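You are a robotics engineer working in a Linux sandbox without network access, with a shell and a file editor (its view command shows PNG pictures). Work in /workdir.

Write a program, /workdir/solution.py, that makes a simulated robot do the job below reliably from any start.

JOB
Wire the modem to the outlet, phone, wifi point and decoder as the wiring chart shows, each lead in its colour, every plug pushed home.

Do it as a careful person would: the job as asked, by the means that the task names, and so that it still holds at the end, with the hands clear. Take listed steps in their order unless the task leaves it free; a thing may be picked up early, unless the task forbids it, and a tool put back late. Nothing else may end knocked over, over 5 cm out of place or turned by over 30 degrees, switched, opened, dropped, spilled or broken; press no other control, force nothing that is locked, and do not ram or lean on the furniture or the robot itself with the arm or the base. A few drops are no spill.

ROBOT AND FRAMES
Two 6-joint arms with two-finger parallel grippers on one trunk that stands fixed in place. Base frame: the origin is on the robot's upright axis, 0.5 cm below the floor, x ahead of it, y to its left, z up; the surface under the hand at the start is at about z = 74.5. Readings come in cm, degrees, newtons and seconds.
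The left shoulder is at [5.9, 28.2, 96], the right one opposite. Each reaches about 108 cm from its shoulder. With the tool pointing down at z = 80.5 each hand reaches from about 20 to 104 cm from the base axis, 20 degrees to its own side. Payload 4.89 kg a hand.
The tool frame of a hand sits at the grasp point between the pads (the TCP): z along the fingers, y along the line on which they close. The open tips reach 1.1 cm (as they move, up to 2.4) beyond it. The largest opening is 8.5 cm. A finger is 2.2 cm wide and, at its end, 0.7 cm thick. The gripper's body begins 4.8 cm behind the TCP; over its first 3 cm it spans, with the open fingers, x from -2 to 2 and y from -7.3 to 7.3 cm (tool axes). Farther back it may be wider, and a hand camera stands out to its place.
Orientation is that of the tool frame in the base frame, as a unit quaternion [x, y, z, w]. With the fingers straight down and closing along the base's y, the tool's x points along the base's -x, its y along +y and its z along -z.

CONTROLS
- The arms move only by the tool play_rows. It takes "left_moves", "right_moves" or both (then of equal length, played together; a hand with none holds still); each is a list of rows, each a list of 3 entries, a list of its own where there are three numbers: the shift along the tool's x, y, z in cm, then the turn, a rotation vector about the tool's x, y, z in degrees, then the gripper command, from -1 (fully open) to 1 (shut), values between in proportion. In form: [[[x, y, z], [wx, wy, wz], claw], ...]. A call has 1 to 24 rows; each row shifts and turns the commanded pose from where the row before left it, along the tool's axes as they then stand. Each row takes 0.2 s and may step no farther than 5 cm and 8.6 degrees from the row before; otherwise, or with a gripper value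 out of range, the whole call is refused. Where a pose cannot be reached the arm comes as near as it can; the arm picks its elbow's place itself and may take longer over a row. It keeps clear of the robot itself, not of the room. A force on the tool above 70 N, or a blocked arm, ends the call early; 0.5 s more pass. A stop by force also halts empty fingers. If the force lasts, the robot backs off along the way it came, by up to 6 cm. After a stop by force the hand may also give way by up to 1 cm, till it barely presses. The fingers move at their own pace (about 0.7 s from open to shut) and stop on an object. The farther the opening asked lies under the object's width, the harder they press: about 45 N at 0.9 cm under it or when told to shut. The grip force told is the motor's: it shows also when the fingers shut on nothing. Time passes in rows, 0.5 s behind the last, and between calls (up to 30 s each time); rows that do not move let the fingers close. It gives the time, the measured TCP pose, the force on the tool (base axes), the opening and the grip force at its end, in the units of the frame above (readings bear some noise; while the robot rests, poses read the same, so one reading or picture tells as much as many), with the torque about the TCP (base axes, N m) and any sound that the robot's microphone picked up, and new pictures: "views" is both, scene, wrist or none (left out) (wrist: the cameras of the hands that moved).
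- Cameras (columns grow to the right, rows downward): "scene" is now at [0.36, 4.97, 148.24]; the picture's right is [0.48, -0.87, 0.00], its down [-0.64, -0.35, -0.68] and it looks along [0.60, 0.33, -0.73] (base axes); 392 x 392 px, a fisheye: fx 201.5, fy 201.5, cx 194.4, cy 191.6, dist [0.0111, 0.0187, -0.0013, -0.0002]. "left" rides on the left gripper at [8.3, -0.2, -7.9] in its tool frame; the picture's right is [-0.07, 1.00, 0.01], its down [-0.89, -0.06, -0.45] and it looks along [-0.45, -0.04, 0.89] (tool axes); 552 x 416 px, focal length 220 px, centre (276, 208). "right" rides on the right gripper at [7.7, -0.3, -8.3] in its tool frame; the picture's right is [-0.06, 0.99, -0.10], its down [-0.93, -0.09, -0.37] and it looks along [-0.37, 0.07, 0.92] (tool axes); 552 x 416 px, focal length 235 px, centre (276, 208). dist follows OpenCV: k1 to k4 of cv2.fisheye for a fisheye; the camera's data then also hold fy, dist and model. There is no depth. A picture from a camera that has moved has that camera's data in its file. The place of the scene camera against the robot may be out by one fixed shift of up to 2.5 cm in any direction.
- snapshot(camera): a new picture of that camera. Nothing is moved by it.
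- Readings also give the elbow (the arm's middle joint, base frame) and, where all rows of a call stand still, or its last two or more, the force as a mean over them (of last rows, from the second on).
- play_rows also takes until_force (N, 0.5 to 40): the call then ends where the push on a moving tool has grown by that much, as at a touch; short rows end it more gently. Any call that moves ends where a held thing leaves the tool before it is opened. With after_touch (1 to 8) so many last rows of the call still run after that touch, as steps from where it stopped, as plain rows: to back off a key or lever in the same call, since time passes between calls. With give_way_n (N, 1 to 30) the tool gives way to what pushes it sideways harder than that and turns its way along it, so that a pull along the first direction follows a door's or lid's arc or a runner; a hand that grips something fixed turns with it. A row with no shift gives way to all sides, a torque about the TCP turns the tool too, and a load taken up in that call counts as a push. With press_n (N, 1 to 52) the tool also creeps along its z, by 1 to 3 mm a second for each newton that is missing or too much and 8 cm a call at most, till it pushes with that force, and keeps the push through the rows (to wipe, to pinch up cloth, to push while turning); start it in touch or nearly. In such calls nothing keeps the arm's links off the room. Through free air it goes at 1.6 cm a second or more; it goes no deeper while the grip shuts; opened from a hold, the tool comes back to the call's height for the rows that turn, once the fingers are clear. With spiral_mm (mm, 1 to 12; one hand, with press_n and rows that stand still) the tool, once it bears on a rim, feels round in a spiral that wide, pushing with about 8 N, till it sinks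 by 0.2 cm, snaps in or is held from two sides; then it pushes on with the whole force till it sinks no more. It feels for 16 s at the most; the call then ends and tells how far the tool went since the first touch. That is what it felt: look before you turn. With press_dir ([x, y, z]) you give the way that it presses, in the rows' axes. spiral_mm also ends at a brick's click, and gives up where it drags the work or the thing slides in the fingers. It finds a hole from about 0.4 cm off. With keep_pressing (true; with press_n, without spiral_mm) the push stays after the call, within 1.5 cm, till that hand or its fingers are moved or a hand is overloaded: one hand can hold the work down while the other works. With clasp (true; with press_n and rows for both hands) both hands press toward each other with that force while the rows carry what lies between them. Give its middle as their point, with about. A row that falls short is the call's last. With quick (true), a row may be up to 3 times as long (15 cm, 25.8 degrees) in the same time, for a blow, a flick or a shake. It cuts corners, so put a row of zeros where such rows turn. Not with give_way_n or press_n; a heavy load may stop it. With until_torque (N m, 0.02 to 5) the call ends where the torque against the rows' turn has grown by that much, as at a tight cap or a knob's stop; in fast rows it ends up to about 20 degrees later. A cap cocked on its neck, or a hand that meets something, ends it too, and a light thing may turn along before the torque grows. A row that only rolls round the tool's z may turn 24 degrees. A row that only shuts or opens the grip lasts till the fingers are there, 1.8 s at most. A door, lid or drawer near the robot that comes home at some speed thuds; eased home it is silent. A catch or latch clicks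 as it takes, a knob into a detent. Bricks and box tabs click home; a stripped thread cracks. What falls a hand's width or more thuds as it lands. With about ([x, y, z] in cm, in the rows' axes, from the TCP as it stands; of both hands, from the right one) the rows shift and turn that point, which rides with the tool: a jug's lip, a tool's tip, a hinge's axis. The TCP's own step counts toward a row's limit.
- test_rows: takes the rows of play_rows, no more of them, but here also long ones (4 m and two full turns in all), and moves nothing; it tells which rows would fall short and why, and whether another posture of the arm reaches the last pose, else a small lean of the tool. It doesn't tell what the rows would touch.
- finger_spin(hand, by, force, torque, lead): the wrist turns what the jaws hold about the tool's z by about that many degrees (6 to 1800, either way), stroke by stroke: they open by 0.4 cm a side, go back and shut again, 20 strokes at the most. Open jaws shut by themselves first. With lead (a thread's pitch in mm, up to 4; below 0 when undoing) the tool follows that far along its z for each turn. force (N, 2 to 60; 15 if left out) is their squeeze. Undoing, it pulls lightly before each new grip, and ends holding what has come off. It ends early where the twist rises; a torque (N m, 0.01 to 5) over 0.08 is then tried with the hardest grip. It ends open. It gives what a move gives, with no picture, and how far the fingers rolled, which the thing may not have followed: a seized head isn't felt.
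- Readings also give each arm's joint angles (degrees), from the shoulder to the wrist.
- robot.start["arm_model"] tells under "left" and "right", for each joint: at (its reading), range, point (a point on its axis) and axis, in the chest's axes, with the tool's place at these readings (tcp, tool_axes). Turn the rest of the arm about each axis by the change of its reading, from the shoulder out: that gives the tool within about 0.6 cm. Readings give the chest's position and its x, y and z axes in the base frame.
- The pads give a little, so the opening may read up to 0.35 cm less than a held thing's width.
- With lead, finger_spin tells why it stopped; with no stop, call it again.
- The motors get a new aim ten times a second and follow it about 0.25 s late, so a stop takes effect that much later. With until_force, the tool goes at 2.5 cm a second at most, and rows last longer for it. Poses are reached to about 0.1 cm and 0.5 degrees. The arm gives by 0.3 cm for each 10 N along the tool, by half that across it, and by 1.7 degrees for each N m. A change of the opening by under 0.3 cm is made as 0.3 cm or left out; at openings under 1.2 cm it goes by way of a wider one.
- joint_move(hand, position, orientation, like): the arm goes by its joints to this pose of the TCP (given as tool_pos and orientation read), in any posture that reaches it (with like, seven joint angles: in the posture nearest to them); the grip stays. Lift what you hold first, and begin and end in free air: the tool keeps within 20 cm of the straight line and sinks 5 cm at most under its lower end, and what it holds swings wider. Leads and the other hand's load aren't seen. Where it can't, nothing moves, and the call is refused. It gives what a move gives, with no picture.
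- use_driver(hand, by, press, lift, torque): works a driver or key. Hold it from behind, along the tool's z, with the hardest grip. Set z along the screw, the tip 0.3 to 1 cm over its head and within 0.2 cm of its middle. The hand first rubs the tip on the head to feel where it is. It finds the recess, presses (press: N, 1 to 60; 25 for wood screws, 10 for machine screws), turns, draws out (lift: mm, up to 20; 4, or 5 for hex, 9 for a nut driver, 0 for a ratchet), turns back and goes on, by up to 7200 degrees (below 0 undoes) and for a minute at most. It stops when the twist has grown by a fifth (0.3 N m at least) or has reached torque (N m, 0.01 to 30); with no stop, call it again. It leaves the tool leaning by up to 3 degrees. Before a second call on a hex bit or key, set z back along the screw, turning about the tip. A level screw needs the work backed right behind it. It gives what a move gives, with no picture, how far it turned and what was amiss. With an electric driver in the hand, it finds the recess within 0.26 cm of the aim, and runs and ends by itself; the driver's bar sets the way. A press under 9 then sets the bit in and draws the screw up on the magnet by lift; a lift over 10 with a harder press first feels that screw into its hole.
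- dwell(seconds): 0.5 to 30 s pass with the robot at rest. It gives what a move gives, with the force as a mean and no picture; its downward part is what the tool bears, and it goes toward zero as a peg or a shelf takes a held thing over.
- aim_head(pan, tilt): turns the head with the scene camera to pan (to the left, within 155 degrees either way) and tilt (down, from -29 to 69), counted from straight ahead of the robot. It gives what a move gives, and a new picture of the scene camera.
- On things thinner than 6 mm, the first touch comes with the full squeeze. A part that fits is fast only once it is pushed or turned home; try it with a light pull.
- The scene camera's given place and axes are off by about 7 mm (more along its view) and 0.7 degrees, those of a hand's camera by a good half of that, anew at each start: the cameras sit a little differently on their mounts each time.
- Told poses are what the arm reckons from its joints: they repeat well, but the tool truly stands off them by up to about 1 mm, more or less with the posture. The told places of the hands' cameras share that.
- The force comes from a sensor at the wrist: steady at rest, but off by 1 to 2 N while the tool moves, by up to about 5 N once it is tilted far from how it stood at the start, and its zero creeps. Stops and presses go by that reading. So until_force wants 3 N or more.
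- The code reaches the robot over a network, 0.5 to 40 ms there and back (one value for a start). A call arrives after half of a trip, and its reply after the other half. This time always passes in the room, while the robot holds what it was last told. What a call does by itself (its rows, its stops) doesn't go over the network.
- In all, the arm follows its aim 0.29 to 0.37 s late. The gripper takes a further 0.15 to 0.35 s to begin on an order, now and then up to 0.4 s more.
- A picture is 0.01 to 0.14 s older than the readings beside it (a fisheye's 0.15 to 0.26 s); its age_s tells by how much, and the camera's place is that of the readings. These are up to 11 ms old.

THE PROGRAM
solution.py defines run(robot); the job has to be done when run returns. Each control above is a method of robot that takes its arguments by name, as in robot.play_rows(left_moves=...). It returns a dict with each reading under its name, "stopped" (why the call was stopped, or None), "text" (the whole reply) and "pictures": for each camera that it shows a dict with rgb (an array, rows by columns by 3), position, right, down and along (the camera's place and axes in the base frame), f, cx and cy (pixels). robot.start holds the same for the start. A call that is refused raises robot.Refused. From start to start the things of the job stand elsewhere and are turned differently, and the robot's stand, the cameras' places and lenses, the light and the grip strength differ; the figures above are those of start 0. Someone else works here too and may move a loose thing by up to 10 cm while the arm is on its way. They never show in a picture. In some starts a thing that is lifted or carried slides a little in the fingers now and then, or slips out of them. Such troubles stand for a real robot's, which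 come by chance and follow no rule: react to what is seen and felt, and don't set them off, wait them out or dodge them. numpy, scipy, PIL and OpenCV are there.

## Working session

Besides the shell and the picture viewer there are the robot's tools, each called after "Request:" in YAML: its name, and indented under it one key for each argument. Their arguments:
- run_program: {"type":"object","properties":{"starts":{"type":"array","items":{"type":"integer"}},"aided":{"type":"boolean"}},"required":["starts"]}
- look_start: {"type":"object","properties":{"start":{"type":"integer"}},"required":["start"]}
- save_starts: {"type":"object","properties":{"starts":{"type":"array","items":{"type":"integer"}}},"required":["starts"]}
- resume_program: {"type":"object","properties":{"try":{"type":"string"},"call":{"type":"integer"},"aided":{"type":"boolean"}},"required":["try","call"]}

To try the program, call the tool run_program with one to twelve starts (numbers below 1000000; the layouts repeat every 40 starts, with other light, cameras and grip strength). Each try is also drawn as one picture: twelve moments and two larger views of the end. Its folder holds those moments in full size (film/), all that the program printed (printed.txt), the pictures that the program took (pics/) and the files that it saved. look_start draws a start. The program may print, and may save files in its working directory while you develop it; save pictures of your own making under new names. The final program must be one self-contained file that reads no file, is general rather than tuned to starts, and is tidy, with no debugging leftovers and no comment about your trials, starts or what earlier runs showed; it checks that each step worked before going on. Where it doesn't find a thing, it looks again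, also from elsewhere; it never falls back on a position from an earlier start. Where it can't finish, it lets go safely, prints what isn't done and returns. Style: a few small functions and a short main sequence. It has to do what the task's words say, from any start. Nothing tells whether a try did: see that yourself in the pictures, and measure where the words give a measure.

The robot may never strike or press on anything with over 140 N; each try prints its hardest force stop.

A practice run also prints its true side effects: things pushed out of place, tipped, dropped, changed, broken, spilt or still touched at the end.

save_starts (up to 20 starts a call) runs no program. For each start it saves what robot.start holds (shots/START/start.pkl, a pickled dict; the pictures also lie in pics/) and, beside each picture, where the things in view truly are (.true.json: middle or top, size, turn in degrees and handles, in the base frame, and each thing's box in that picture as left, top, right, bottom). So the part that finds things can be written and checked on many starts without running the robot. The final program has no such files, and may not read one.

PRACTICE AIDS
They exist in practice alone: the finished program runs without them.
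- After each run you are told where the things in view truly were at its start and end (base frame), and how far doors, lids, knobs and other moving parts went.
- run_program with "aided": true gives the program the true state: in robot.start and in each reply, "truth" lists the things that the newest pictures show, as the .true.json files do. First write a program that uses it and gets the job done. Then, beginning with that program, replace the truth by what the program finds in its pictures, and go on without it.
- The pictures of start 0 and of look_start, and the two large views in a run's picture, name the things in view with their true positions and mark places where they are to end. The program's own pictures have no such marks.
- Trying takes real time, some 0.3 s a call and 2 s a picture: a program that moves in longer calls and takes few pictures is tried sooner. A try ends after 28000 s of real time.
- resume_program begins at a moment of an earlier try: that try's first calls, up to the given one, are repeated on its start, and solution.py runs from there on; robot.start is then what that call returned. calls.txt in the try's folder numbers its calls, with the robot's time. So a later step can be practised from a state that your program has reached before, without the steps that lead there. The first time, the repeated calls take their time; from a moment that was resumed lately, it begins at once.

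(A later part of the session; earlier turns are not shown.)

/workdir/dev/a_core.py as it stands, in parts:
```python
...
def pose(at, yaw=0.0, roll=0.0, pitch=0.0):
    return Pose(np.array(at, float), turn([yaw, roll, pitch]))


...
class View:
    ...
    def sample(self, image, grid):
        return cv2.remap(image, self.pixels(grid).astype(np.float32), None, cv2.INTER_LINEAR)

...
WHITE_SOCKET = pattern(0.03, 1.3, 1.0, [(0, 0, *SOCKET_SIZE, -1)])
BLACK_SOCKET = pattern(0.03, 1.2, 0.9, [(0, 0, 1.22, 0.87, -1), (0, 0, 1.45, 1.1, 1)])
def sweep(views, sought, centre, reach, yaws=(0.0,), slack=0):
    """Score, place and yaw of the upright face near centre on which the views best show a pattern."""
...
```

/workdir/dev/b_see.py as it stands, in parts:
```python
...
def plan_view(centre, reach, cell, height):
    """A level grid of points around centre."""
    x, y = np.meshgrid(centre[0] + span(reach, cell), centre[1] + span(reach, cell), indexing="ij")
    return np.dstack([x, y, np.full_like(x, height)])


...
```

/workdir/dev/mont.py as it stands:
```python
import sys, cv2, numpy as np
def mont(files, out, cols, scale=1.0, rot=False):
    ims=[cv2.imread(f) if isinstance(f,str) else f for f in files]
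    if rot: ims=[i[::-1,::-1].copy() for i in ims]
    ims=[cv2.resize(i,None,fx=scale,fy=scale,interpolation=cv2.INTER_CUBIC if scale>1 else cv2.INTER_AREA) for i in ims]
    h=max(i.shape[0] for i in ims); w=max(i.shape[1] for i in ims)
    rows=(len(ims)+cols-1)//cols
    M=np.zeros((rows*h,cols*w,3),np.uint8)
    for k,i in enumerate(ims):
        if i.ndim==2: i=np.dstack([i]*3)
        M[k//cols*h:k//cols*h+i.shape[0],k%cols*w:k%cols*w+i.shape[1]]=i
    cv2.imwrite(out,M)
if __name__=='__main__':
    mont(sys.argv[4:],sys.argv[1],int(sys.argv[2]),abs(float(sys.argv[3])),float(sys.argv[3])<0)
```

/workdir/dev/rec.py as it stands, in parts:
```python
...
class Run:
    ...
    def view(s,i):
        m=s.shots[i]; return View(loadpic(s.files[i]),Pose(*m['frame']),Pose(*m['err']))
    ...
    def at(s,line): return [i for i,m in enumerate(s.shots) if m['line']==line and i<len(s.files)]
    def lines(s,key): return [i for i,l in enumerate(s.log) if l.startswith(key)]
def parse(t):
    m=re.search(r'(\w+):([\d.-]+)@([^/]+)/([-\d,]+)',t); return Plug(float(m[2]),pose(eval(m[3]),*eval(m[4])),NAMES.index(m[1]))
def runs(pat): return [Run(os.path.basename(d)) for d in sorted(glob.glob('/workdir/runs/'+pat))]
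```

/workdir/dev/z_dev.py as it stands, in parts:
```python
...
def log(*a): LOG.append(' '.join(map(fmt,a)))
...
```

```bash
cd /workdir; cat dev/z_dev.py dev/show.py dev/plan.py dev/rec.py dev/ed.py dev/build.sh; ls runs | tail -30
```

```text
# ---- development only ----
import pickle, traceback
np.set_printoptions(suppress=True,precision=2,linewidth=200)
LOG=[]; SHOTS=[]; TRUTH=[]; PICS=[]; NAMES=list(LEAD_COLOURS)
def fmt(x):
    if isinstance(x,Plug):
        t=[(np.linalg.norm(p.at-x.pose.at),p) for n,p in TRUTH if n==NAMES[x.colour]]
        e=''
        if t:
            d,p=min(t,key=lambda a:a[0]); e='(ok)' if d<.25 and p.axes[:,0]@x.pose.axes[:,0]>.995 else f'(true {fmt(p)})' if d<2 else '(FALSE)'
        return f'{NAMES[x.colour]}:{x.score:.2f}@{fmt(x.pose)}{e}'
    if isinstance(x,Pose):
        return ','.join(f'{v:.2f}' for v in x.at)+'/'+','.join(f'{v:.0f}' for v in angles_of(x.axes))
    if isinstance(x,Arm):
        return f"{fmt(x.hand)} F{x.force.round().astype(int)} op{x.opening} {x.reply.get('heard') or ''} {str(x.reply['stopped'] or '')[:90]}"
    return f'{x:.2f}' if isinstance(x,(float,np.floating)) else str(x)
def log(*a): LOG.append(' '.join(map(fmt,a)))
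def log_move(arm,goal,moved,options):
    if (not moved and not options) or (moved and np.linalg.norm(arm.hand.at-goal.at)>.6): log('  SHORT',goal,arm)
def _look(self):
    r=self.robot.snapshot(camera=self.name); p=r['pictures'][self.name]
    TRUTH[:]=[(t['name'].split()[0],self.frame.then(pose(t['centre'],t['yaw']+90,0,t['tilt']-90))) for t in r.get('truth',[]) if t['name'].endswith('plug')]
    SHOTS.append(dict(arm=self.name,frame=tuple(self.frame),err=tuple(self.mount_error),hand=tuple(self.hand),opening=self.opening,truth=[(n,tuple(q)) for n,q in TRUTH],line=len(LOG),home=set(B.home) if BENCH else set(),t=r.get('t')))
    return View(p,self.frame,self.mount_error)
Arm.look=_look
def truth_held(arm):
    arm.look()
    return min((arm.hand.inverse().then(p) for n,p in TRUTH),key=lambda p:np.linalg.norm(p.at),default=None)
HELD=[None]
def log_held(h): HELD[0]=h
def log_picture(sights,plug,cord,grasp,R=12):
    v=sights[0].view; g=plan_view(plug.pose.place((12-R)*X),R,R/150,.6)[::-1,::-1]
    im=v.sample(v.rgb,g)[...,::-1].copy(); px=lambda p:tuple(int(round(c)) for c in ((g[0,0]-p)/R*150)[1::-1])
    for c in cord: cv2.circle(im,px(c.at),1,(255,0,255),-1)
    cv2.line(im,px(plug.pose.at),px(plug.pose.place([2.3,0,0])),(0,0,255))
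    if grasp:
        for s in (-1,1): cv2.polylines(im,[np.int32([px(grasp.hand.place([x,s*(grasp.opening/2+y),-TIP])) for x,y in ((-1.1,0),(1.1,0),(1.1,.7),(-1.1,.7))])],True,(255,255,0))
    cv2.putText(im,f'{len(PICS)} {NAMES[plug.colour]} {plug.score:.2f}',(3,14),0,.5,(255,255,255)); PICS.append(im); log('  picture',len(PICS)-1)
def log_end(arms,bench):
    global BENCH,B; BENCH=(bench.scale,bench.sockets); B=bench
def verdict():
    """last true sighting of each socket"""
    out={}
    for m in SHOTS:
        l=LOG[m['line']] if m['line']<len(LOG) else ''
        for c,ends in enumerate(WIRING):
            for e in ends:
                if l.startswith(f'  socket {e} '):
                    d=[p[0]-B.sockets[e] for n,p in m['truth'] if n==NAMES[c]]; d=[x[0] for x in d if abs(x[1:]).max()<.4 and x[0]>-3]
                    out[e]=round(float(d[0]),2) if d else None
    return {e:out.get(e) for e in B.sockets if out.get(e) is None or out[e]<-1.45}
_run=run; BENCH=None
def run(robot):
    try: _run(robot)
    except Exception: print(traceback.format_exc()[-700:])
    if BENCH: print('missing',set(B.sockets)-B.home or '-','truly',verdict() or '-','tries',sum(l.startswith('TRY') for l in LOG))
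    open('log.txt','w').write('\n'.join(LOG)+'\n'); pickle.dump((SHOTS,BENCH),open('shots.pkl','wb'))
    if PICS:
        P=PICS+[PICS[0]*0]*(-len(PICS)%5); cv2.imwrite('grasps.jpg',np.vstack([np.hstack(P[i:i+5]) for i in range(0,len(P),5)]))
"""compact log: python3 dev/show.py run [from to]"""
import sys,re
L=open(f'/workdir/runs/{sys.argv[1]}/log.txt').read().split('\n'); out=[]; n=0
r1=lambda t:re.sub(r'-?\d+\.\d\d+',lambda m:f'{float(m[0]):.1f}',t).replace('-0,','0,').replace(',0,-0','').replace(',0,0','')
for i,l in enumerate(L):
    w=l.split()
    if not w: continue
    if w[0]=='survey': n+=1
    elif w[0]=='TRY': out.append(f'{len(out)} s{n} '+' '.join(w[1:-2])+' '+w[-2][0]); n=0
    elif not out: continue
    elif w[0]=='close':
        P=re.findall(r"\w+:([\d.-]+)@([^ (]+)(\(.*?\))?",l); p=P[w[-1]=='True']; out[-1]+=f' {p[0]}@{r1(p[1])}{r1(p[2]) if p[2]!="(ok)" else ""}'
    elif w[0]=='grasp': out[-1]+=f' {"body" if w[-2]=="True" else "cord"} {w[1]}/{w[2]}'
    elif w[0]=='covered': out[-1]+=f' cov{w[1]}'*(float(w[1])>.05)
    elif w[0]=='picture': out[-1]+=f' #{w[1]}'
    elif w[0]=='gripped': out[-1]+=' '+re.search(r'op\S+',l)[0]
    elif w[0]=='in':
        a,b=[[float(x) for x in re.split('[,/]',t)] for t in (w[2],w[3] if w[3]!='None' else '9,9,9/9,9,9')]
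        if max(abs(x-y) for x,y in zip(a[:3],b[:3]))>.2 or max(abs(x-y) for x,y in zip(a[3:],b[3:]))>4: out[-1]+=f' HELD {r1(w[2])} true {r1(w[3])}'
    elif w[0] in('pushed','spiral','push'):
        out[-1]+=f' {w[0][0] if w[0]!="push" else w[1]}:'+re.search(r'\[ *(\S+)',l)[1]+(' SNAP' if 'snap' in l else '')
    elif w[0]=='shift': out[-1]+=' shift '+r1(w[2])
    elif w[0]=='socket':
        m=re.search(r':([\d.-]+)@([^,]+)',l)
        if float(m[1])<.6 or float(m[2])<-1.5: out[-1]+=f' sock {w[1]} {m[1]}@{m[2]}'+('F' if 'FALSE' in l else '')
    else: out[-1]+=' !'+r1(l.strip())[:110]
a,b=(int(sys.argv[2]),int(sys.argv[3])) if len(sys.argv)>2 else (0,99)
print('\n'.join(out[a:b]))
"""plan views of the surveys before given tries: plan.py out run:t,t,t ..."""
from rec import *
ims=[]
for arg in sys.argv[2:]:
    name,ks=arg.split(':'); r=Run(name); T=r.lines('TRY'); S=r.lines('  survey')
    for k in map(int,ks.split(',')):
        ls=[l for l in S if (T[k-1] if k else 0)<l<T[k]][:6]
        g=plan_view([-20,0],41,.22,.5)[::-1,::-1][50:320]; acc=np.zeros((*g.shape[:2],3),np.uint8); best=np.full(g.shape[:2],1e9)
        I=[r.at(l)[-1] for l in ls]+r.at(T[k]+1)[:2]
        for i in I:
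            v=r.view(i); im=v.sample(v.rgb,g); d=np.linalg.norm((g-v.camera.at-5*X)[...,:2],axis=-1)+1000*(im.max(-1)<25)+100*(v.camera.at[2]<26)
            acc[d<best]=im[d<best]; best=np.minimum(best,d)
        acc=cv2.convertScaleAbs(acc[...,::-1].copy(),alpha=1.3); cv2.putText(acc,f'{name[9:]}:{k}',(3,262),0,.6,(255,255,255),2); ims.append(acc)
mont(ims,'/workdir/v/'+sys.argv[1],4)
"""recorded runs"""
import pickle,glob,sys,re,os
sys.path.insert(0,'/workdir'); sys.path.insert(0,'/workdir/dev')
src=''.join(open('/workdir/dev/'+f).read() for f in ('a_core.py','b_see.py','c_act.py','z_dev.py')); exec(src)
from cam import loadpic
from mont import mont
class Run:
    def __init__(s,name):
        s.dir=d='/workdir/runs/'+name; s.name=name
        s.shots,b=pickle.load(open(d+'/shots.pkl','rb')); s.bench=Bench(*b) if b else None
        s.files=sorted([f for f in glob.glob(d+'/pics/*.png') if not os.path.basename(f).startswith('000')],key=lambda f:int(os.path.basename(f).split('_')[0]))
        s.log=open(d+'/log.txt').read().split('\n')
    def view(s,i):
        m=s.shots[i]; return View(loadpic(s.files[i]),Pose(*m['frame']),Pose(*m['err']))
    def truth(s,i): return [(n,Pose(*p)) for n,p in s.shots[i]['truth']]
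    def at(s,line): return [i for i,m in enumerate(s.shots) if m['line']==line and i<len(s.files)]
    def lines(s,key): return [i for i,l in enumerate(s.log) if l.startswith(key)]
def parse(t):
    m=re.search(r'(\w+):([\d.-]+)@([^/]+)/([-\d,]+)',t); return Plug(float(m[2]),pose(eval(m[3]),*eval(m[4])),NAMES.index(m[1]))
def runs(pat): return [Run(os.path.basename(d)) for d in sorted(glob.glob('/workdir/runs/'+pat))]
class Ed:
    def __init__(s,f): s.f='/workdir/dev/'+f; s.s=open(s.f).read()
    def sub(s,a,b):
        assert s.s.count(a)==1,(s.s.count(a),a)
        s.s=s.s.replace(a,b)
    def between(s,a,b,new):
        i=s.s.index(a); j=s.s.index(b,i) if b else len(s.s); s.s=s.s[:i]+new+s.s[j:]
    def __enter__(s): return s
    def __exit__(s,t,*a):
        if t is None: open(s.f,'w').write(s.s)
cd /workdir/dev; cat a_core.py b_see.py c_act.py z_dev.py > ../solution.py; cd ..; python3 -c "import solution"
006_start6
006_start8
006_start9
007_start1
007_start2
007_start26
007_start7
008_start1
008_start26
009_start1
010_start1
010_start2
010_start26
010_start7
011_start1
011_start2
011_start3
011_start5
012_start0
012_start1
012_start10
012_start14
012_start21
012_start23
012_start27
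012_start4
012_start5
012_start6
012_start8
012_start9
```

```bash
cd /workdir; for s in 8 23; do echo == $s; python3 dev/show.py 012_start$s 0 22; done
```

```text
== 8
0 s3 aside l cord 0.02/0.02 #0 op0.41
1 s14 DSL r 0.83@-2.0,-8.7,0.7/112 cord 0.72/0.93 #1 op0.36 shift -8.7,-5.7,2.6/118,0,5
2 s1 DSL r 0.91@-7.5,-6.3,0.7/95(true -7.6,-6.3,0.9/-86) cov0.24 cord 0.67/0.73 #2 op0.36 shift -10.2,-0.5,2.6/106,0,5 !carry stopped -7.1,-9.9,7.1/99,0,5 F[0 0 0] op0.0  stopped in row 1 (right hand): the held thing left the tool
3 s1 DSL r 0.87@-7.1,-5.4,0.7/92(true -7.2,-5.3,0.9/-89) body 0.28/0.57 #3 op2.0
4 s1 outlet l 1.07@-7.1,-5.4,1.2/93,-42,-1(true -7.0,-5.4,1.0/-88) body 0.34/0.90 #4 op1.36 shift -11.5,2.2,2.9/102,-16,4
5 s1 DSL r 0.71@-10.8,3.0,0.7/103(true -10.9,3.0,0.9/-79) cov0.31 body 0.42/0.69 #5 op2.0
6 s1 DSL r 0.89@-10.9,2.9,0.9/99,46,-6(true -10.9,3.0,0.9/-78) cov0.29 cord 1.13/1.18 #6 op0.69 shift -11.7,2.1,2.6/87,0,5
7 s1 outlet l 0.95@-13.2,5.2,1.1/107,-20,1(true -13.0,5.2,1.0/-73) body 0.11/0.40 #7 !blocked -12.8,4.1,3.7/107,0,15 F[0 0 2] op2.8  stopped in row 6 (left hand): the force on the tool changed by 
8 s1 DSL r 0.80@-10.8,2.9,0.7/108(true -10.8,3.0,0.9/-71) cov0.48 cord 1.28/1.34 #8 op0.36 shift -10.0,7.5,2.6/106,0,5
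9 s1 DSL r 0.98@-11.2,11.9,0.7/103(true -11.2,12.0,0.9/-77) cov0.22 body 0.33/0.42 #9 op1.96
10 s1 DSL r 0.96@-11.0,11.9,0.7/102(true -11.1,12.0,0.9/-78) cov0.13 body 0.35/0.85 #10 op2.0
11 s2 phone r 1.19@-18.7,-1.1,0.7/-111 body 0.11/0.12 #11 op1.48 p:0.96 28:1.57 SNAP
12 s1 PHONE l 0.99@-27.7,4.6,0.7/-93 body 0.11/0.12 #12 op1.48 p:1.35 SNAP
13 s1 wifi point r 1.21@-13.8,-20.5,0.7/95 body 0.15/0.18 #13 op1.48 p:0.82 28:1.26 SNAP
14 s1 LAN 1 r 1.16@-15.4,-25.0,0.7/61 body 0.11/0.13 #14 op1.48 p:0.59 28:1.08 40:1.32 SNAP
15 s1 LAN 2 l 1.10@-42.8,1.9,0.7/-109 body 0.15/0.15 #15 op1.48 p:1.17 28:1.47 SNAP
16 s1 decoder r 1.16@-47.5,-1.3,0.7/-167 body 0.11/0.11 #16 op1.48 p:0.72 28:1.37 SNAP
17 s2 DSL r 0.94@-10.9,12.0,0.7/101(true -11.0,12.0,0.9/-78) cov0.11 body 0.22/0.32 #17 op1.96
18 s3 DSL r 0.97@-10.8,11.9,0.7/101(true -10.9,12.0,0.9/-79) cov0.15 cord 0.68/0.74 #18 op0.36 shift -14.4,8.2,2.6/126,0,5
19 s4 DSL r 0.96@-16.9,11.8,0.7/121(true -17.0,11.8,0.9/-59) cov0.07 body 0.18/0.28 #19 op1.96
20 s3 outlet l 0.76@-16.5,5.5,0.9/116,-20,-4(true -16.4,5.7,1.0/-64) cov2.05 cord 0.88/0.96 #20 op0.36 shift -11.2,8.9,2.6/79,0,5
21 s1 DSL r 1.06@-10.8,13.3,0.9/102,-35,-6(true -10.9,13.4,1.0/-89,0,-5) body 0.21/0.46 #21 op1.4 shift -17.0,21.5,2.9/110,-8,10
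== 23
0 s5 aside l cord 0.14/0.16 #0 op0.37
1 s10 DSL l 0.90@-21.7,3.5,1.2/77,22,-11(true -21.6,3.4,1.1/76,0,-13) cov0.75 cord 0.74/0.78 #1 op0.41 shift -24.2,-19.0,2.6/-38,0,5
2 s1 DSL l 0.97@-25.7,-6.9,1.1/52,0,-1(true -25.7,-6.9,0.9/50,0,-5) cov0.33 cord 0.71/0.74 #2 op0.37 shift -27.2,-4.7,2.6/122,0,5
3 s1 DSL l 0.95@-26.9,1.6,0.7/61(true -27.0,1.6,0.9/60,0,-6) cov0.16 body 0.31/0.65 #3 !blocked -27.5,0.6,3.9/60,0,15 F[1 0 1] op2.1  stopped in row 5 (left hand): the force on the tool changed by a
4 s1 DSL l 1.01@-27.0,1.6,1.1/61,7,-4(true -27.0,1.6,0.8/60,0,-6) cov0.16 cord 0.97/1.03 #4 op0.37 shift -21.3,-4.6,2.6/106,0,5
5 s2 DSL l 0.98@-26.1,1.8,0.7/156(true -26.2,1.8,0.7/-24) cov0.44 cord 0.98/1.03 #5 op0.41 shift -27.7,9.9,2.6/114,0,5
6 s2 DSL l 1.05@-31.8,11.3,1.1/168,-7,-2(true -31.8,11.4,0.8/-12,0,-7) cord 1.04/1.19 #6 op1.44 shift -29.1,19.6,2.6/-46,0,5
7 s1 DSL l 0.87@-28.8,19.0,0.7/145(true -28.8,19.0,0.7/-34) cov0.15 body 0.26/0.45 #7 op1.44 HELD 0.6,0.0,-2.3/0,0,-15 true 0.5,0.1,-2.3/-180,0,15 p:0.75 28:1.35 SNAP
8 s2 outlet l 0.89@-38.4,11.5,0.7/176(true -38.4,11.5,0.7/-4) cov0.07 body 0.38/0.58 #8 op1.55 shift -18.9,35.1,3.0/109,-16,4
9 s1 outlet l 0.89@-21.8,34.6,0.9/-138,-37,-3(true -21.8,34.6,1.0/41) cov0.81 cord 0.71/0.89 #9 op0.37 shift -10.8,34.3,2.6/-89,0,5
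10 s1 outlet l 0.89@-22.5,31.6,0.9/-130,-38,-4(true -22.5,31.6,1.0/48) cov0.71 cord 0.89/0.92 #10 op0.33 shift -21.7,18.1,2.6/143,0,5
11 s1 phone l 1.11@-22.2,11.3,0.7/-135 body 0.26/0.29 #11 op1.44 p:0.72 28:1.19 SNAP
12 s1 PHONE l 1.09@-22.4,14.7,0.7/-96 body 0.11/0.14 #12 op1.44 p:0.68 28:1.33 SNAP
13 s2 wifi point l 1.17@-16.2,-0.3,0.7/107 body 0.11/0.12 #13 op1.44 shift -23.7,-26.1,2.7/-133,0,15
14 s2 wifi point l 1.16@-12.7,-23.1,0.7/-14 body 0.11/0.13 #14 op1.44 shift -13.4,-30.7,2.7/-41,0,15
15 s2 wifi point l 1.16@-12.6,-31.5,0.7/-41 body 0.11/0.13 #15 op1.44 shift -18.9,-34.9,2.7/-71,0,15
16 s2 wifi point r 1.16@-17.3,-35.9,0.7/-68 body 0.11/0.13 #16 op1.44 p:0.78 28:1.26 SNAP
17 s2 LAN 1 l 1.16@-24.1,-8.3,0.7/90 body 0.11/0.12 #17 op1.44 p:0.65 28:1.28 SNAP
18 s1 LAN 2 l 1.04@-40.6,-22.2,0.7/-89(true -40.7,-22.2,0.8/1,0,3) body 0.11/0.11 #18 op1.33 shift -32.7,-18.6,2.7/-52,0,15
19 s1 LAN 2 l 1.09@-32.1,-19.6,0.7/-66(true -32.1,-19.7,0.7/113) body 0.11/0.11 #19 op1.44 HELD 0.6,0.0,-2.3/0,0,-15 true 0.6,-0.1,-2.4/179,0,15 p:0.79 28:1.22 SNAP
20 s1 decoder l 1.19@-38.8,-20.3,0.7/-144(true -38.8,-20.4,0.7/36,0,2) body 0.11/0.11 #20 op1.44 HELD 0.6,0.0,-2.3/0,0,-15 true 0.5,0.0,-2.3/179,0,17 p:0.81 28:1.33 SNAP
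21 s1 outlet l 0.97@-17.7,4.5,1.1/-33,-18,4(true -17.7,4.5,0.9/148) cov0.11 body 0.26/0.43 #21 op1.37 shift -18.1,34.9,2.8/109,0,15
```

View /workdir/start0/pics/000_scene.png

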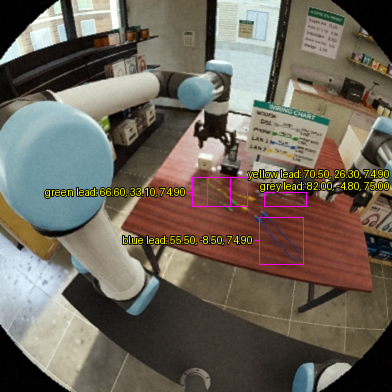

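View /workdir/runs/012_start8/grasps.jpg

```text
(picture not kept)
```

```bash
cd /workdir; for s in 6 27 10; do echo == $s; python3 dev/show.py 012_start$s 0 12 | cut -c1-200; done
```

```text
== 6
0 s3 aside l cord 0.02/0.03 #0 op0.45
1 s10 DSL r 1.05@-6.2,-19.4,0.9/92,-16,6(true -6.2,-19.4,0.7/94) cord 0.61/0.63 #1 op0.35 shift -14.5,-11.0,2.6/112,0,5
2 s1 DSL r 0.75@0.7,-13.9,0.7/56 cord 0.81/0.86 #2 op0.4 shift -20.9,-32.6,2.6/60,0,5
3 s1 DSL r 1.06@-10.4,-20.8,0.7/50 body 0.11/0.19 #3 op1.44 p:0.84 28:1.3 SNAP
4 s1 outlet r 1.13@-11.0,-9.7,1.0/-25,-8,5 cov0.12 body 0.28/0.38 #4 op1.44 shift -16.6,28.9,2.7/111,0,15
5 s2 outlet l 1.00@-3.6,12.5,1.0/40,-13,-13 cov0.25 body 0.36/0.49 #5 op1.41 p:0.93 28:1.36 SNAP
6 s2 phone l 1.08@-16.6,-0.1,0.7/-91 cov0.65 cord 0.57/0.57 #6 op0.35 shift -22.5,4.5,2.6/-124,0,5
7 s2 phone l 1.07@-18.5,-0.0,0.7/-76 body 0.11/0.12 #7 op1.41 p:0.77 28:1.34 SNAP
8 s1 PHONE l 1.04@-20.6,6.9,0.7/-113 body 0.11/0.12 #8 op1.41 p:0.64 28:0.83 40:1.07 52:1.42 SNAP
9 s1 wifi point r 1.12@-0.7,-3.2,0.7/89 cov0.77 cord 0.61/0.61 #9 op0.45 shift -11.1,-8.6,2.6/93,0,5
10 s1 wifi point r 1.16@-13.6,-3.1,0.7/131 cord 0.68/0.68 #10 op0.4 shift -15.9,-0.8,2.6/114,0,5
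11 s1 wifi point r 1.07@-16.0,0.0,0.7/134 cov0.28 body 0.39/0.51 #11 op1.44 !carry stopped -7.2,-36.5,6.3/0,0,15 F[-1  0  0] op1.4  stopped in row 2 (right hand): the force on the tool ch sock wifi 0.
== 27
0 s3 aside l cord 0.02/0.02 #0 op0.41
1 s18 outlet r 0.89@-8.3,-1.5,0.7/84(true -8.3,-1.4,0.9/85) body 0.11/0.14 #1 op1.4 shift -15.3,16.9,2.7/100,0,15
2 s7 DSL r 0.23@7.1,-16.6,6.8/13,-1,-3(FALSE)
3 s8 outlet l 1.01@-15.3,17.9,0.7/88 body 0.11/0.15 #2 op1.4 p:1.08 28:1.3 SNAP
4 s6 DSL r 0.27@4.2,10.1,0.7/178(FALSE)
5 s11 DSL r 0.39@2.9,9.9,1.3/174,-10,49(FALSE)
6 s12 DSL l 0.35@-17.6,24.5,0.7/46(FALSE)
7 s15 DSL r 0.27@4.2,-9.8,0.7/-173(FALSE)
8 s9 DSL r 0.33@11.5,-70.0,0.7/-8(FALSE)
9 s6 DSL r 0.31@8.7,-69.3,0.7/-10(FALSE)
10 s10 DSL r 0.32@-4.5,-60.8,0.7/-17(FALSE)
11 s2 phone l 1.01@-14.7,17.6,0.7/-59 body 0.11/0.17 #3 op1.4 HELD 0.6,0.0,-2.2/0,0,-15 true 0.7,0.1,-2.2/0,0,-10 p:0.64 28:1.13 40:1.33 SNAP
== 10
0 s4 aside l cord 0.79/0.79 #0 op0.4
1 s4 DSL r 1.04@-9.0,-3.6,0.7/54 body 0.11/0.17 #1 op1.48 p:0.8 28:1.38 SNAP
2 s1 outlet l 0.97@-17.1,16.5,0.7/66 cov0.09 body 0.20/0.31 #2 op1.48 p:0.84 28:1.4 SNAP
3 s2 phone l 0.93@-18.6,18.2,0.7/-129 cov0.15 cord 0.58/0.60 #3 op0.4 shift -21.4,16.9,2.6/-133,0,5
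4 s1 phone l 0.93@-19.7,19.6,0.7/-114 body 0.30/0.50 #4 op1.48 p:0.79 28:1. 40:1.24 52:1.6 sock phone 0.00@-1.10F
5 s1 phone l 0.93@-19.5,19.9,0.7/-117 cov0.19 body 0.30/0.81 #5 op1.48 p:0.74 28:1.02 40:1.18 52:1.61 SNAP
6 s4 PHONE l 0.59@-0.7,15.0,1.5/-74,28,-28(true -0.8,14.9,1.4/-68,0,-25)
7 s8 PHONE l 0.60@-0.7,14.9,1.5/-72,24,-26(true -0.8,14.9,1.4/-68,0,-25) cord 0.70/0.84 #6 op1.48 shift -31.5,-1.9,2.6/19,0,5
8 s1 PHONE l 0.97@-28.2,-0.0,0.7/-128 body 0.11/0.13 #7 op1.48 p:0.75 28:1.17 40:1.43 SNAP
9 s2 wifi point r 1.00@-25.2,-8.0,0.7/80 cord 0.61/0.63 #8 op0.44 shift -21.8,-16.5,2.6/47,0,5
10 s1 wifi point r 1.07@-17.3,-11.7,0.7/52 body 0.11/0.13 #9 op1.48 p:0.92 28:1.34 SNAP
11 s1 LAN 1 r 1.03@-27.0,-9.2,0.7/95 body 0.11/0.13 #10 op1.48 p:0.66 28:1.19 SNAP
```

```bash
cd /workdir; grep -h -B3 "push 52" runs/01[0-2]_*/log.txt | cut -c1-220; for s in 6 ; do echo == $s; python3 dev/show.py 012_start$s 11 24 | cut -c1-200; done
```

```text
  pushed [ 1.37 -0.19  0.  ] -3.26,35.34,5.51/3,0,15 F[-13   3   2] op1.43  
  push 28 [ 1.44 -0.21 -0.01] -3.19,35.32,5.50/3,0,14 F[-28   6   5] op1.43  
  push 40 [ 1.84 -0.19 -0.05] -2.79,35.34,5.46/3,0,13 F[-34   7   4] op1.43  
  push 52 [ 2.3  -0.18 -0.1 ] -2.33,35.35,5.41/3,0,13 F[-46   8   5] op1.43  
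--
  pushed [ 1.4  -0.23  0.04] -3.23,35.30,5.55/4,0,14 F[-15   4   3] op1.43  
  push 28 [ 1.46 -0.23  0.03] -3.17,35.30,5.54/4,0,14 F[-27   3   6] op1.43  
  push 40 [ 1.87 -0.2  -0.02] -2.77,35.33,5.49/4,1,13 F[-34   6   5] op1.43  
  push 52 [ 2.35 -0.16 -0.07] -2.28,35.37,5.44/3,1,12 F[-45   5   6] op1.43  
--
  pushed [ 1.79 -0.03  0.05] -2.79,6.22,5.67/1,-0,14 F[-15  -6   3] op1.52  
  push 28 [ 1.81 -0.02  0.05] -2.78,6.23,5.67/1,-1,14 F[-28 -10   6] op1.48  
  push 40 [ 1.85 -0.02  0.05] -2.74,6.24,5.67/1,-1,13 F[-39 -11   9] op1.48  
  push 52 [ 2.13 -0.02  0.04] -2.45,6.23,5.66/1,-0,13 F[-49 -11   8] op1.52  
--
  pushed [ 1.42 -0.22  0.02] -3.22,35.28,5.63/4,0,15 F[-14  -3   2] op1.52  
  push 28 [ 1.47 -0.21  0.01] -3.18,35.29,5.62/4,0,14 F[-26  -1   5] op1.52  
  push 40 [ 1.63 -0.18  0.  ] -3.02,35.32,5.61/4,0,13 F[-36  -2   5] op1.52  
  push 52 [ 2.03 -0.17 -0.04] -2.62,35.33,5.57/4,0,13 F[-47  -1   6] op1.52  
--
  pushed [ 0.79  0.01 -0.03] -3.38,21.51,5.50/0,0,15 F[-7 -1  1] op1.48  
  push 28 [ 1.   -0.03  0.01] -3.16,21.47,5.54/0,0,14 F[-26   4   6] op1.48  
  push 40 [ 1.24 -0.02 -0.12] -2.92,21.48,5.41/0,0,14 F[-36   4   4] op1.48  
  push 52 [ 1.6  -0.02 -0.18] -2.56,21.48,5.35/0,0,13 F[-47   6   5] op1.48  
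--
  pushed [ 0.74  0.   -0.11] -2.86,21.50,5.51/0,0,14 F[-8 -1 -2] op1.48  
  push 28 [ 1.02 -0.03 -0.11] -2.58,21.47,5.51/0,0,14 F[-24   4   2] op1.48  
  push 40 [ 1.18  0.01 -0.13] -2.43,21.51,5.49/-0,0,14 F[-37   4   4] op1.48  
  push 52 [ 1.61 -0.03 -0.14] -1.99,21.47,5.48/-0,0,13 F[-46   6   4] op1.48 snap 
--
  pushed [ 0.46 -0.    0.05] -2.94,35.54,6.03/0,-0,6 F[-13   1   2] op1.41  
  push 28 [ 0.57 -0.   -0.1 ] -2.83,35.54,5.88/-0,-0,6 F[-25   0   3] op1.37  
  push 40 [ 0.85 -0.04 -0.29] -2.54,35.50,5.69/0,-0,5 F[-34   2   0] op1.33  
  push 52 [ 1.44 -0.03 -0.63] -1.95,35.51,5.35/0,-0,4 F[-38   2  -7] op1.33  
--
  pushed [ 0.64 -0.01  0.05] -2.80,1.99,5.54/-0,0,14 F[-10   1   3] op1.44  
  push 28 [0.83 0.01 0.04] -2.61,2.00,5.53/0,-0,14 F[-26   3   5] op1.41  
  push 40 [ 1.07 -0.04  0.02] -2.36,1.95,5.51/0,0,14 F[-40   6   7] op1.41  
  push 52 [ 1.42 -0.02 -0.06] -2.02,1.97,5.43/0,0,13 F[-50   8   6] op1.41 snap 
== 6
11 s1 wifi point r 1.07@-16.0,0.0,0.7/134 cov0.28 body 0.39/0.51 #11 op1.44 !carry stopped -7.2,-36.5,6.3/0,0,15 F[-1  0  0] op1.4  stopped in row 2 (right hand): the force on the tool ch sock wifi 0.
12 s1 wifi point r 1.03@-16.0,0.1,0.7/132 cov0.24 body 0.35/0.90 #12 op1.44 p:0.65 28:1.09 40:1.32 SNAP
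13 s12 LAN 1 r 0.37@-12.8,-34.9,0.7/147(FALSE)
14 s12 LAN 1 r 0.11@-9.7,-73.2,0.7/83
15 s14 LAN 1 r 0.07@-22.1,-60.9,0.7/-167
16 s13 LAN 1 r 0.25@-4.5,-82.4,5.0/-86,17,-19
17 s12 LAN 1 r 0.10@-10.6,-75.4,0.7/98
18 s14 LAN 1 r 0.10@-3.4,-71.5,0.7/117
19 s1 LAN 2 l 1.05@-36.4,-3.9,0.7/-90 body 0.11/0.11 #13 op1.44 p:0.67 28:1.21 SNAP
20 s5 decoder l 0.96@-48.4,-4.7,0.7/-160 body 0.11/0.11 #14 op1.41 shift -23.9,20.0,2.7/121,0,15
21 s1 decoder r 1.26@-19.7,13.8,1.2/160,-50,-13 cov0.23 cord 0.79/0.80 #15 op0.0
22 s1 decoder r 1.22@-21.0,11.3,0.9/155,23,-1 cov0.23 cord 0.82/0.84 #16 op0.32 shift -26.9,-25.6,2.6/-139,0,5
23 s11 decoder r 0.99@-28.8,-25.8,0.7/-169(true -28.9,-25.7,0.9/11,0,8) body 0.30/0.30 #17 op1.52 HELD 0.6,0.0,-2.6/0,0,-4 true 0.6,0.1,-2.3/-180,0,12 p:0.04 s:0.27 sock decoder 0.00@-1.04F
```

```bash
cd /workdir/dev; python3 plan.py a.png 012_start6:11,13 012_start27:1,3,4 012_start10:6 012_start6:21,23
```

```text
(no output)
```

View /workdir/v/a.png

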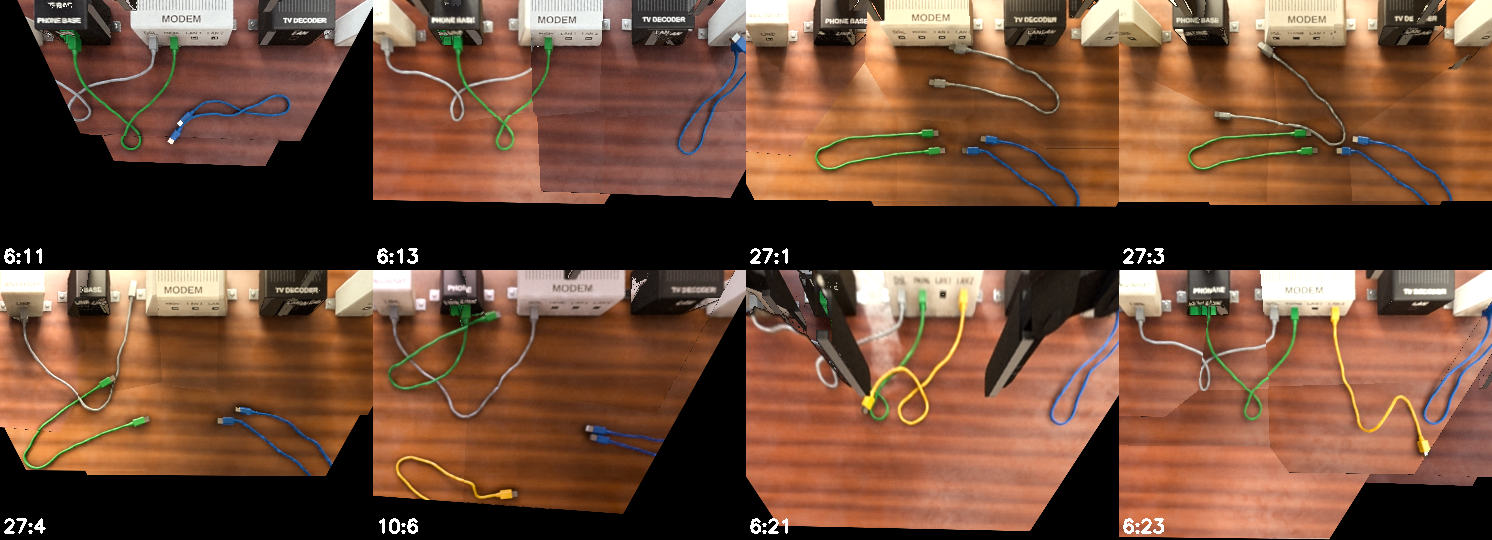

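```bash
cd /workdir; for s in 011_start1 011_start2 011_start3 012_start0 012_start4 012_start5 012_start9 012_start10 012_start14 012_start21 012_start27; do echo == $s; python3 dev/show.py $s | grep -E "LAN 2|decoder|aside" | sed -E 's/\(true[^)]*\)//; s/HELD.*true [^ ]*//; s/ #[0-9]+//; s/ [0-9.]+\/[0-9.]+ op/ op/; s/ (p|28|40):[0-9.]+//g' | cut -c1-110; done
```

```text
== 011_start1
9 s1 LAN 2 l 0.80@-3.6,18.9,0.7/-60 cord op0.44 shift -12.0,3.6,2.6/-93,0,5
10 s1 LAN 2 l 1.05@-8.3,7.7,4.0/58,-4,-8 body op1.35 shift -11.4,-15.4,6.1/-69,0,15
11 s1 LAN 2 l 1.17@-10.9,-7.8,1.1/-34,-7,-9 cord op0.31 shift -13.0,-12.0,2.6/-62,0,5
12 s1 LAN 2 l 1.06@-5.6,-4.3,1.8/-21,-12,-30 cord op0.39 shift -16.6,-7.0,2.6/-163,0,5
13 s1 LAN 2 l 1.20@-12.6,-5.1,1.5/-56,-5,15 body op1.33 shift -18.7,-7.3,3.2/-82,0,15
14 s1 LAN 2 l 1.21@-18.4,-4.6,1.1/-69,-3,10 body op1.33 shift -27.2,-4.9,3.0/-106,0,15
15 s1 LAN 2 l 1.14@-22.3,-3.4,0.7/-111 body op1.33  s:0.09 sock LAN 0.05@-1.84F
16 s1 decoder r 1.16@-30.1,0.6,1.2/175,-31,8 body op1.33  s:0.11 sock decoder 0.07@1.02F
17 s1 decoder r 1.20@-9.6,-13.2,1.1/14,-9,3 body op1.43  s:0.64 SNAP
18 s1 LAN 2 l 1.19@-13.8,-7.5,1.2/-83,-27,-3 body op1.43  s:0.62 SNAP sock DSL 0.50@-1.05 sock outlet 0.27@-2.
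== 011_start2
9 s1 LAN 2 l 1.13@-7.0,5.6,0.7/-57 body 0.10/0.15 !blocked -7.5,6.5,4.2/-57,0,16 F[-1 -1  3] op2.1  stopped in
10 s1 LAN 2 l 0.84@-7.2,5.5,0.7/-59 cord op0.44 shift -11.7,5.5,2.6/-108,0,5
11 s1 LAN 2 r 1.30@-9.9,-2.4,1.2/-58,3,3 body op1.52  s:0.25 sock LAN 0.05@-1.51F
12 s3 LAN 2 r 1.34@-13.1,-7.2,1.2/-45,12,2 body op1.48  p:-0.03 s:0.57 SNAP
13 s1 decoder r 1.34@-28.6,-6.2,1.1/-120,1,1 body op1.48 s:0.76 SNAP sock outlet 0.38@-2.14 op1.52 52:2.03 soc
== 011_start3
10 s1 LAN 2 l 0.98@-10.8,4.3,0.7/-71 cord op0.37 shift -15.8,0.6,2.6/-94,0,5
11 s2 LAN 2 l 0.99@-15.9,-2.9,0.7/-86 body op1.4 SNAP
12 s4 decoder r 1.30@-25.1,-7.9,0.7/-105 body op1.4 SNAP
== 012_start0
0 s3 aside l cord op0.41
11 s1 LAN 2 l 1.24@-37.4,-3.2,0.7/-90 body op1.48 SNAP
12 s1 decoder l 1.20@-44.5,-6.3,0.7/-145 body op1.48 shift -28.2,-29.1,2.7/-131,0,15
13 s1 decoder r 1.29@-29.0,-30.3,0.7/-98 body op1.48 SNAP
== 012_start4
0 s3 aside l cord op0.43
11 s1 LAN 2 l 1.22@-41.8,-16.0,0.7/-114 body op1.44 SNAP
12 s1 decoder l 1.20@-44.2,-13.3,0.7/-167 body op1.44 SNAP
== 012_start5
0 s5 aside l cord op0.45
13 s1 LAN 2 r 1.33@-38.2,9.7,0.7/-107 body op1.45 SNAP
14 s1 decoder r 1.30@-47.0,4.8,0.7/167 body op1.45 SNAP
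== 012_start9
0 s5 aside l cord op0.0
1 s1 aside l cord op0.43
11 s8 LAN 2 l 1.08@-32.6,-6.2,0.7/-60 body op1.39 SNAP
12 s8 decoder r 0.39@-7.9,-5.0,0.7/176(FALSE)
13 s8 decoder r 0.40@-10.3,-3.9,0.7/168(FALSE)
14 s10 decoder r 0.38@-8.3,-5.0,0.7/174(FALSE)
15 s8 decoder l 1.11@-48.2,-5.7,0.7/-155 body op1.39 shift -28.2,17.1,2.7/131,0,15
16 s1 decoder r 1.22@-28.3,9.2,1.2/138,-50,5 cord op1.82
17 s1 decoder r 1.22@-28.3,9.1,1.1/137,-50,4 cord op0.36 shift -27.1,-25.4,2.6/-147,0,5
18 s4 decoder r 1.20@-29.3,-22.9,0.7/176 body op1.39  SNAP
== 012_start10
0 s4 aside l cord op0.4
12 s1 LAN 2 l 1.05@-39.0,11.7,0.7/-83 body op1.48  SNAP
13 s1 decoder r 1.15@-44.0,5.5,0.7/179 body op1.48  SNAP sock outlet 0.31@-1.16
== 012_start14
0 s3 aside l cord op0.0
1 s1 aside l
2 s1 aside l cord op0.0
14 s2 LAN 2 l 0.97@-10.2,15.9,0.7/-81 body op1.44 shift -16.8,-0.3,2.7/-98,0,15
15 s3 decoder r 1.34@-17.0,0.5,1.0/-114,-8,-9 body op1.44 SNAP
16 s3 LAN 2 r 0.72@-17.5,15.4,0.7/146 cov0.31 body op1.44 !carry stopped -12.0,1.7,7.4/53,0,15 F[ 0  4 -1] op1
17 s4 LAN 2 r 0.77@-17.6,15.2,0.7/116 cord op0.37 shift -27.3,-1.8,2.6/134,0,5
18 s3 LAN 2 r 1.29@-33.0,-0.6,0.7/170 body op1.41 SNAP
== 012_start21
0 s4 aside l cord op0.36 !carry stopped -39.9,2.9,4.1/-140,0,5 F[0 0 4] op0.3  stopped in row 9 (left hand): t
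9 s1 LAN 2 l 1.20@-41.1,-19.3,0.7/-80 body op1.36 shift -34.3,-15.6,2.7/-48,0,15
10 s2 LAN 2 l 1.28@-33.4,-17.1,1.0/-59,-22,1 body op1.84
11 s2 decoder l 1.27@-32.9,-16.9,1.0/-57,-24,-1 body op1.92
12 s4 decoder l 0.58@-39.6,-1.3,0.7/-96(FALSE)
13 s7 decoder l 1.26@-46.1,-21.4,0.7/-102 body op1.48  SNAP
14 s1 LAN 2 l 1.22@-19.4,-32.7,0.7/-91 body op1.36 shift -29.7,0.7,2.7/134,0,15
15 s2 LAN 2 l 0.55@-15.6,-5.5,0.7/56(FALSE)
16 s3 LAN 2 l 1.22@-30.2,-4.5,1.2/100,-13,-7 body op1.48 SNAP
== 012_start27
0 s3 aside l cord op0.41
15 s1 LAN 2 r 1.04@-38.6,3.9,0.7/-103 body op1.4  SNAP
16 s1 decoder r 1.15@-46.0,-1.4,0.7/-163 body op1.4  SNAP sock outlet 0.19@-1.24
```

```bash
cd /workdir; python3 -c "
import cv2,numpy as np
a=cv2.imread('runs/012_start14/grasps.jpg')[:301,:903]; b=cv2.imread('runs/012_start9/grasps.jpg')[:301,:602]
cv2.imwrite('v/a.png',np.hstack([a,b]))"; grep -A3 "TRY aside" runs/012_start14/log.txt runs/012_start9/log.txt -h | cut -c1-150
```

```text
TRY aside left 0
  grasp 0.02 0.02 -15.79,40.42,2.59/-33,0,5 2.30 False 0
  picture 0
  gripped -15.84,40.42,2.94/-33,0,5 F[ 0 -1  3] op0.0  
--
TRY aside left 0
  picture 1
  survey right [-14.36  10.62  28.12] green:1.30@-16.17,2.82,0.67/-70,0,-0(ok) green:1.25@-11.22,2.42,0.67/-75,0,-0(ok) grey:1.08@-11.62,-11.84,0.67/9
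TRY aside left 0
  grasp 0.02 0.02 -15.73,40.53,2.59/-31,0,5 2.30 False 0
  picture 2
  gripped -15.80,40.40,2.89/-31,-0,5 F[-1 -3  8] op0.0  
--
TRY aside left 0
  grasp 0.02 0.02 -10.75,27.21,2.59/-30,0,5 2.30 False 0
  picture 0
  gripped -10.80,27.26,3.02/-30,0,5 F[1 0 2] op0.0  
--
TRY aside left 0
  grasp 0.02 0.03 -11.00,26.93,2.59/-23,0,5 2.30 False 0
  picture 1
  gripped -11.05,26.90,2.59/-23,-0,5 F[1 1 0] op0.43  
```

View /workdir/v/a.png

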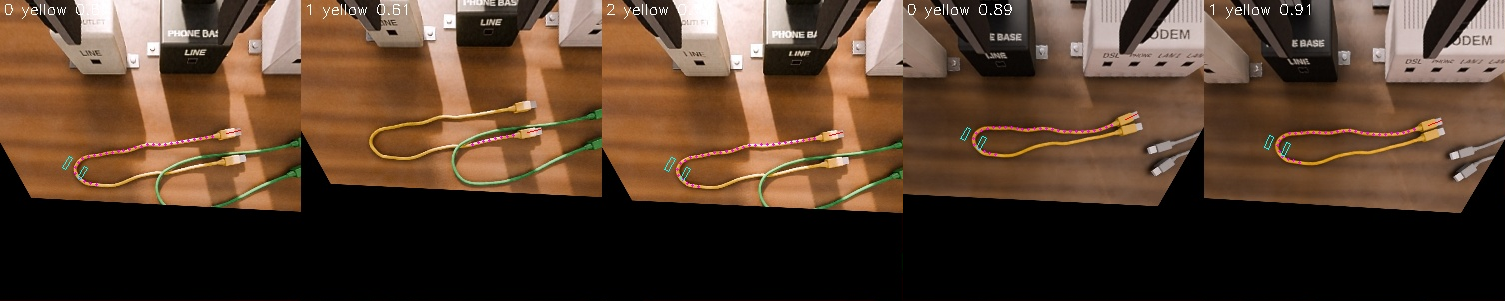

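```bash
cd /workdir; grep -h "  socket" runs/012_*/log.txt | awk '{print $2, $3, $4}' | sed -E 's/@.*\((ok|true|FALSE).*/ \1/' | grep -E "grey" | awk '{print $1,$2,$3}' | sort | tr '\n' ';' | sed 's/grey://g'; cd dev; cat > t20.py <<'E'
from rec import *
ims=[]
for r in runs('012_*'):
    for l in r.lines('  socket'):
        p=parse(r.log[l])
        if (p.score<.6 and 'FALSE' not in r.log[l]) or ('FALSE' in r.log[l] and p.colour==0):
            for i in r.at(l)[-2:]:
                v=r.view(i); g=plan_view(p.pose.at-2*X,7,.06,p.pose.at[2])[::-1,::-1]
                im=v.sample(v.rgb,g)[...,::-1].copy(); cv2.putText(im,f'{r.name[9:]} {p.score} {"F"*("FALSE" in r.log[l])}',(3,14),0,.5,(255,0,255)); ims.append(im)
print(len(ims)); mont(ims[:18],'/workdir/v/a.png',6)
E
python3 t20.py
```

```text
DSL 0.64 ok;DSL 0.76 ok;DSL 0.81 ok;DSL 0.83 true;DSL 0.87 ok;DSL 0.87 ok;DSL 0.90 ok;DSL 0.94 true;DSL 0.94 true;DSL 0.94 true;DSL 0.96 ok;DSL 0.97 ok;DSL 0.98 ok;DSL 0.98 ok;DSL 0.99 ok;outlet 0.00 FALSE;outlet 0.00 FALSE;outlet 0.19 ok;outlet 0.31 ok;outlet 0.65 ok;outlet 0.70 ok;outlet 0.74 ok;outlet 0.90 ok;outlet 0.93 ok;outlet 0.94 ok;outlet 0.98 ok;outlet 0.98 ok;outlet 0.98 ok;outlet 0.99 ok;8
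```

View /workdir/v/a.png

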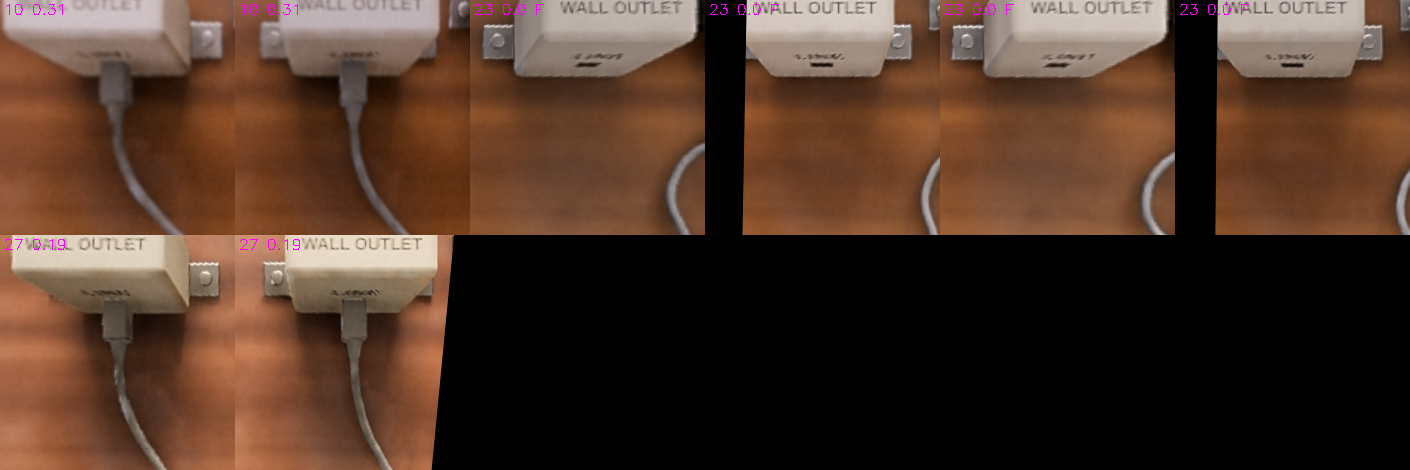

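```bash
cd /workdir/dev; cat > t20.py <<'E'
from rec import *
import collections
D=collections.defaultdict(list)
for r in runs('01[12]_*'):
    for l in r.lines('  socket'):
        name=r.log[l].split(':')[0].strip()[7:].rsplit(' ',1)[0]; p=parse(r.log[l])
        V=[r.view(i) for i in r.at(l)[-2:]]
        if len(V)<2: continue
        black=name in('phone','decoder')
        s=sweep(V,BLACK_SOCKET if black else WHITE_SOCKET,r.bench.sockets[name],(.12,.2,.3))[0]
        D[('black' if black else 'white', 'FALSE' in r.log[l])].append(round(float(s),2))
for k,v in D.items(): v.sort(); print(k,len(v),v[:6],v[-6:])
E
python3 t20.py
```

```text
('white', False) 166 [-0.22, -0.21, -0.19, -0.14, -0.13, -0.13] [0.66, 0.66, 0.66, 0.66, 0.66, 0.67]
('black', False) 58 [0.32, 0.32, 0.33, 0.33, 0.34, 0.34] [0.45, 0.45, 0.46, 0.46, 0.48, 0.51]
('white', True) 8 [0.92, 0.93, 0.94, 0.95, 0.95, 0.96] [0.94, 0.95, 0.95, 0.96, 0.96, 0.97]
('black', True) 4 [0.25, 0.47, 0.6, 0.73] [0.25, 0.47, 0.6, 0.73]
```

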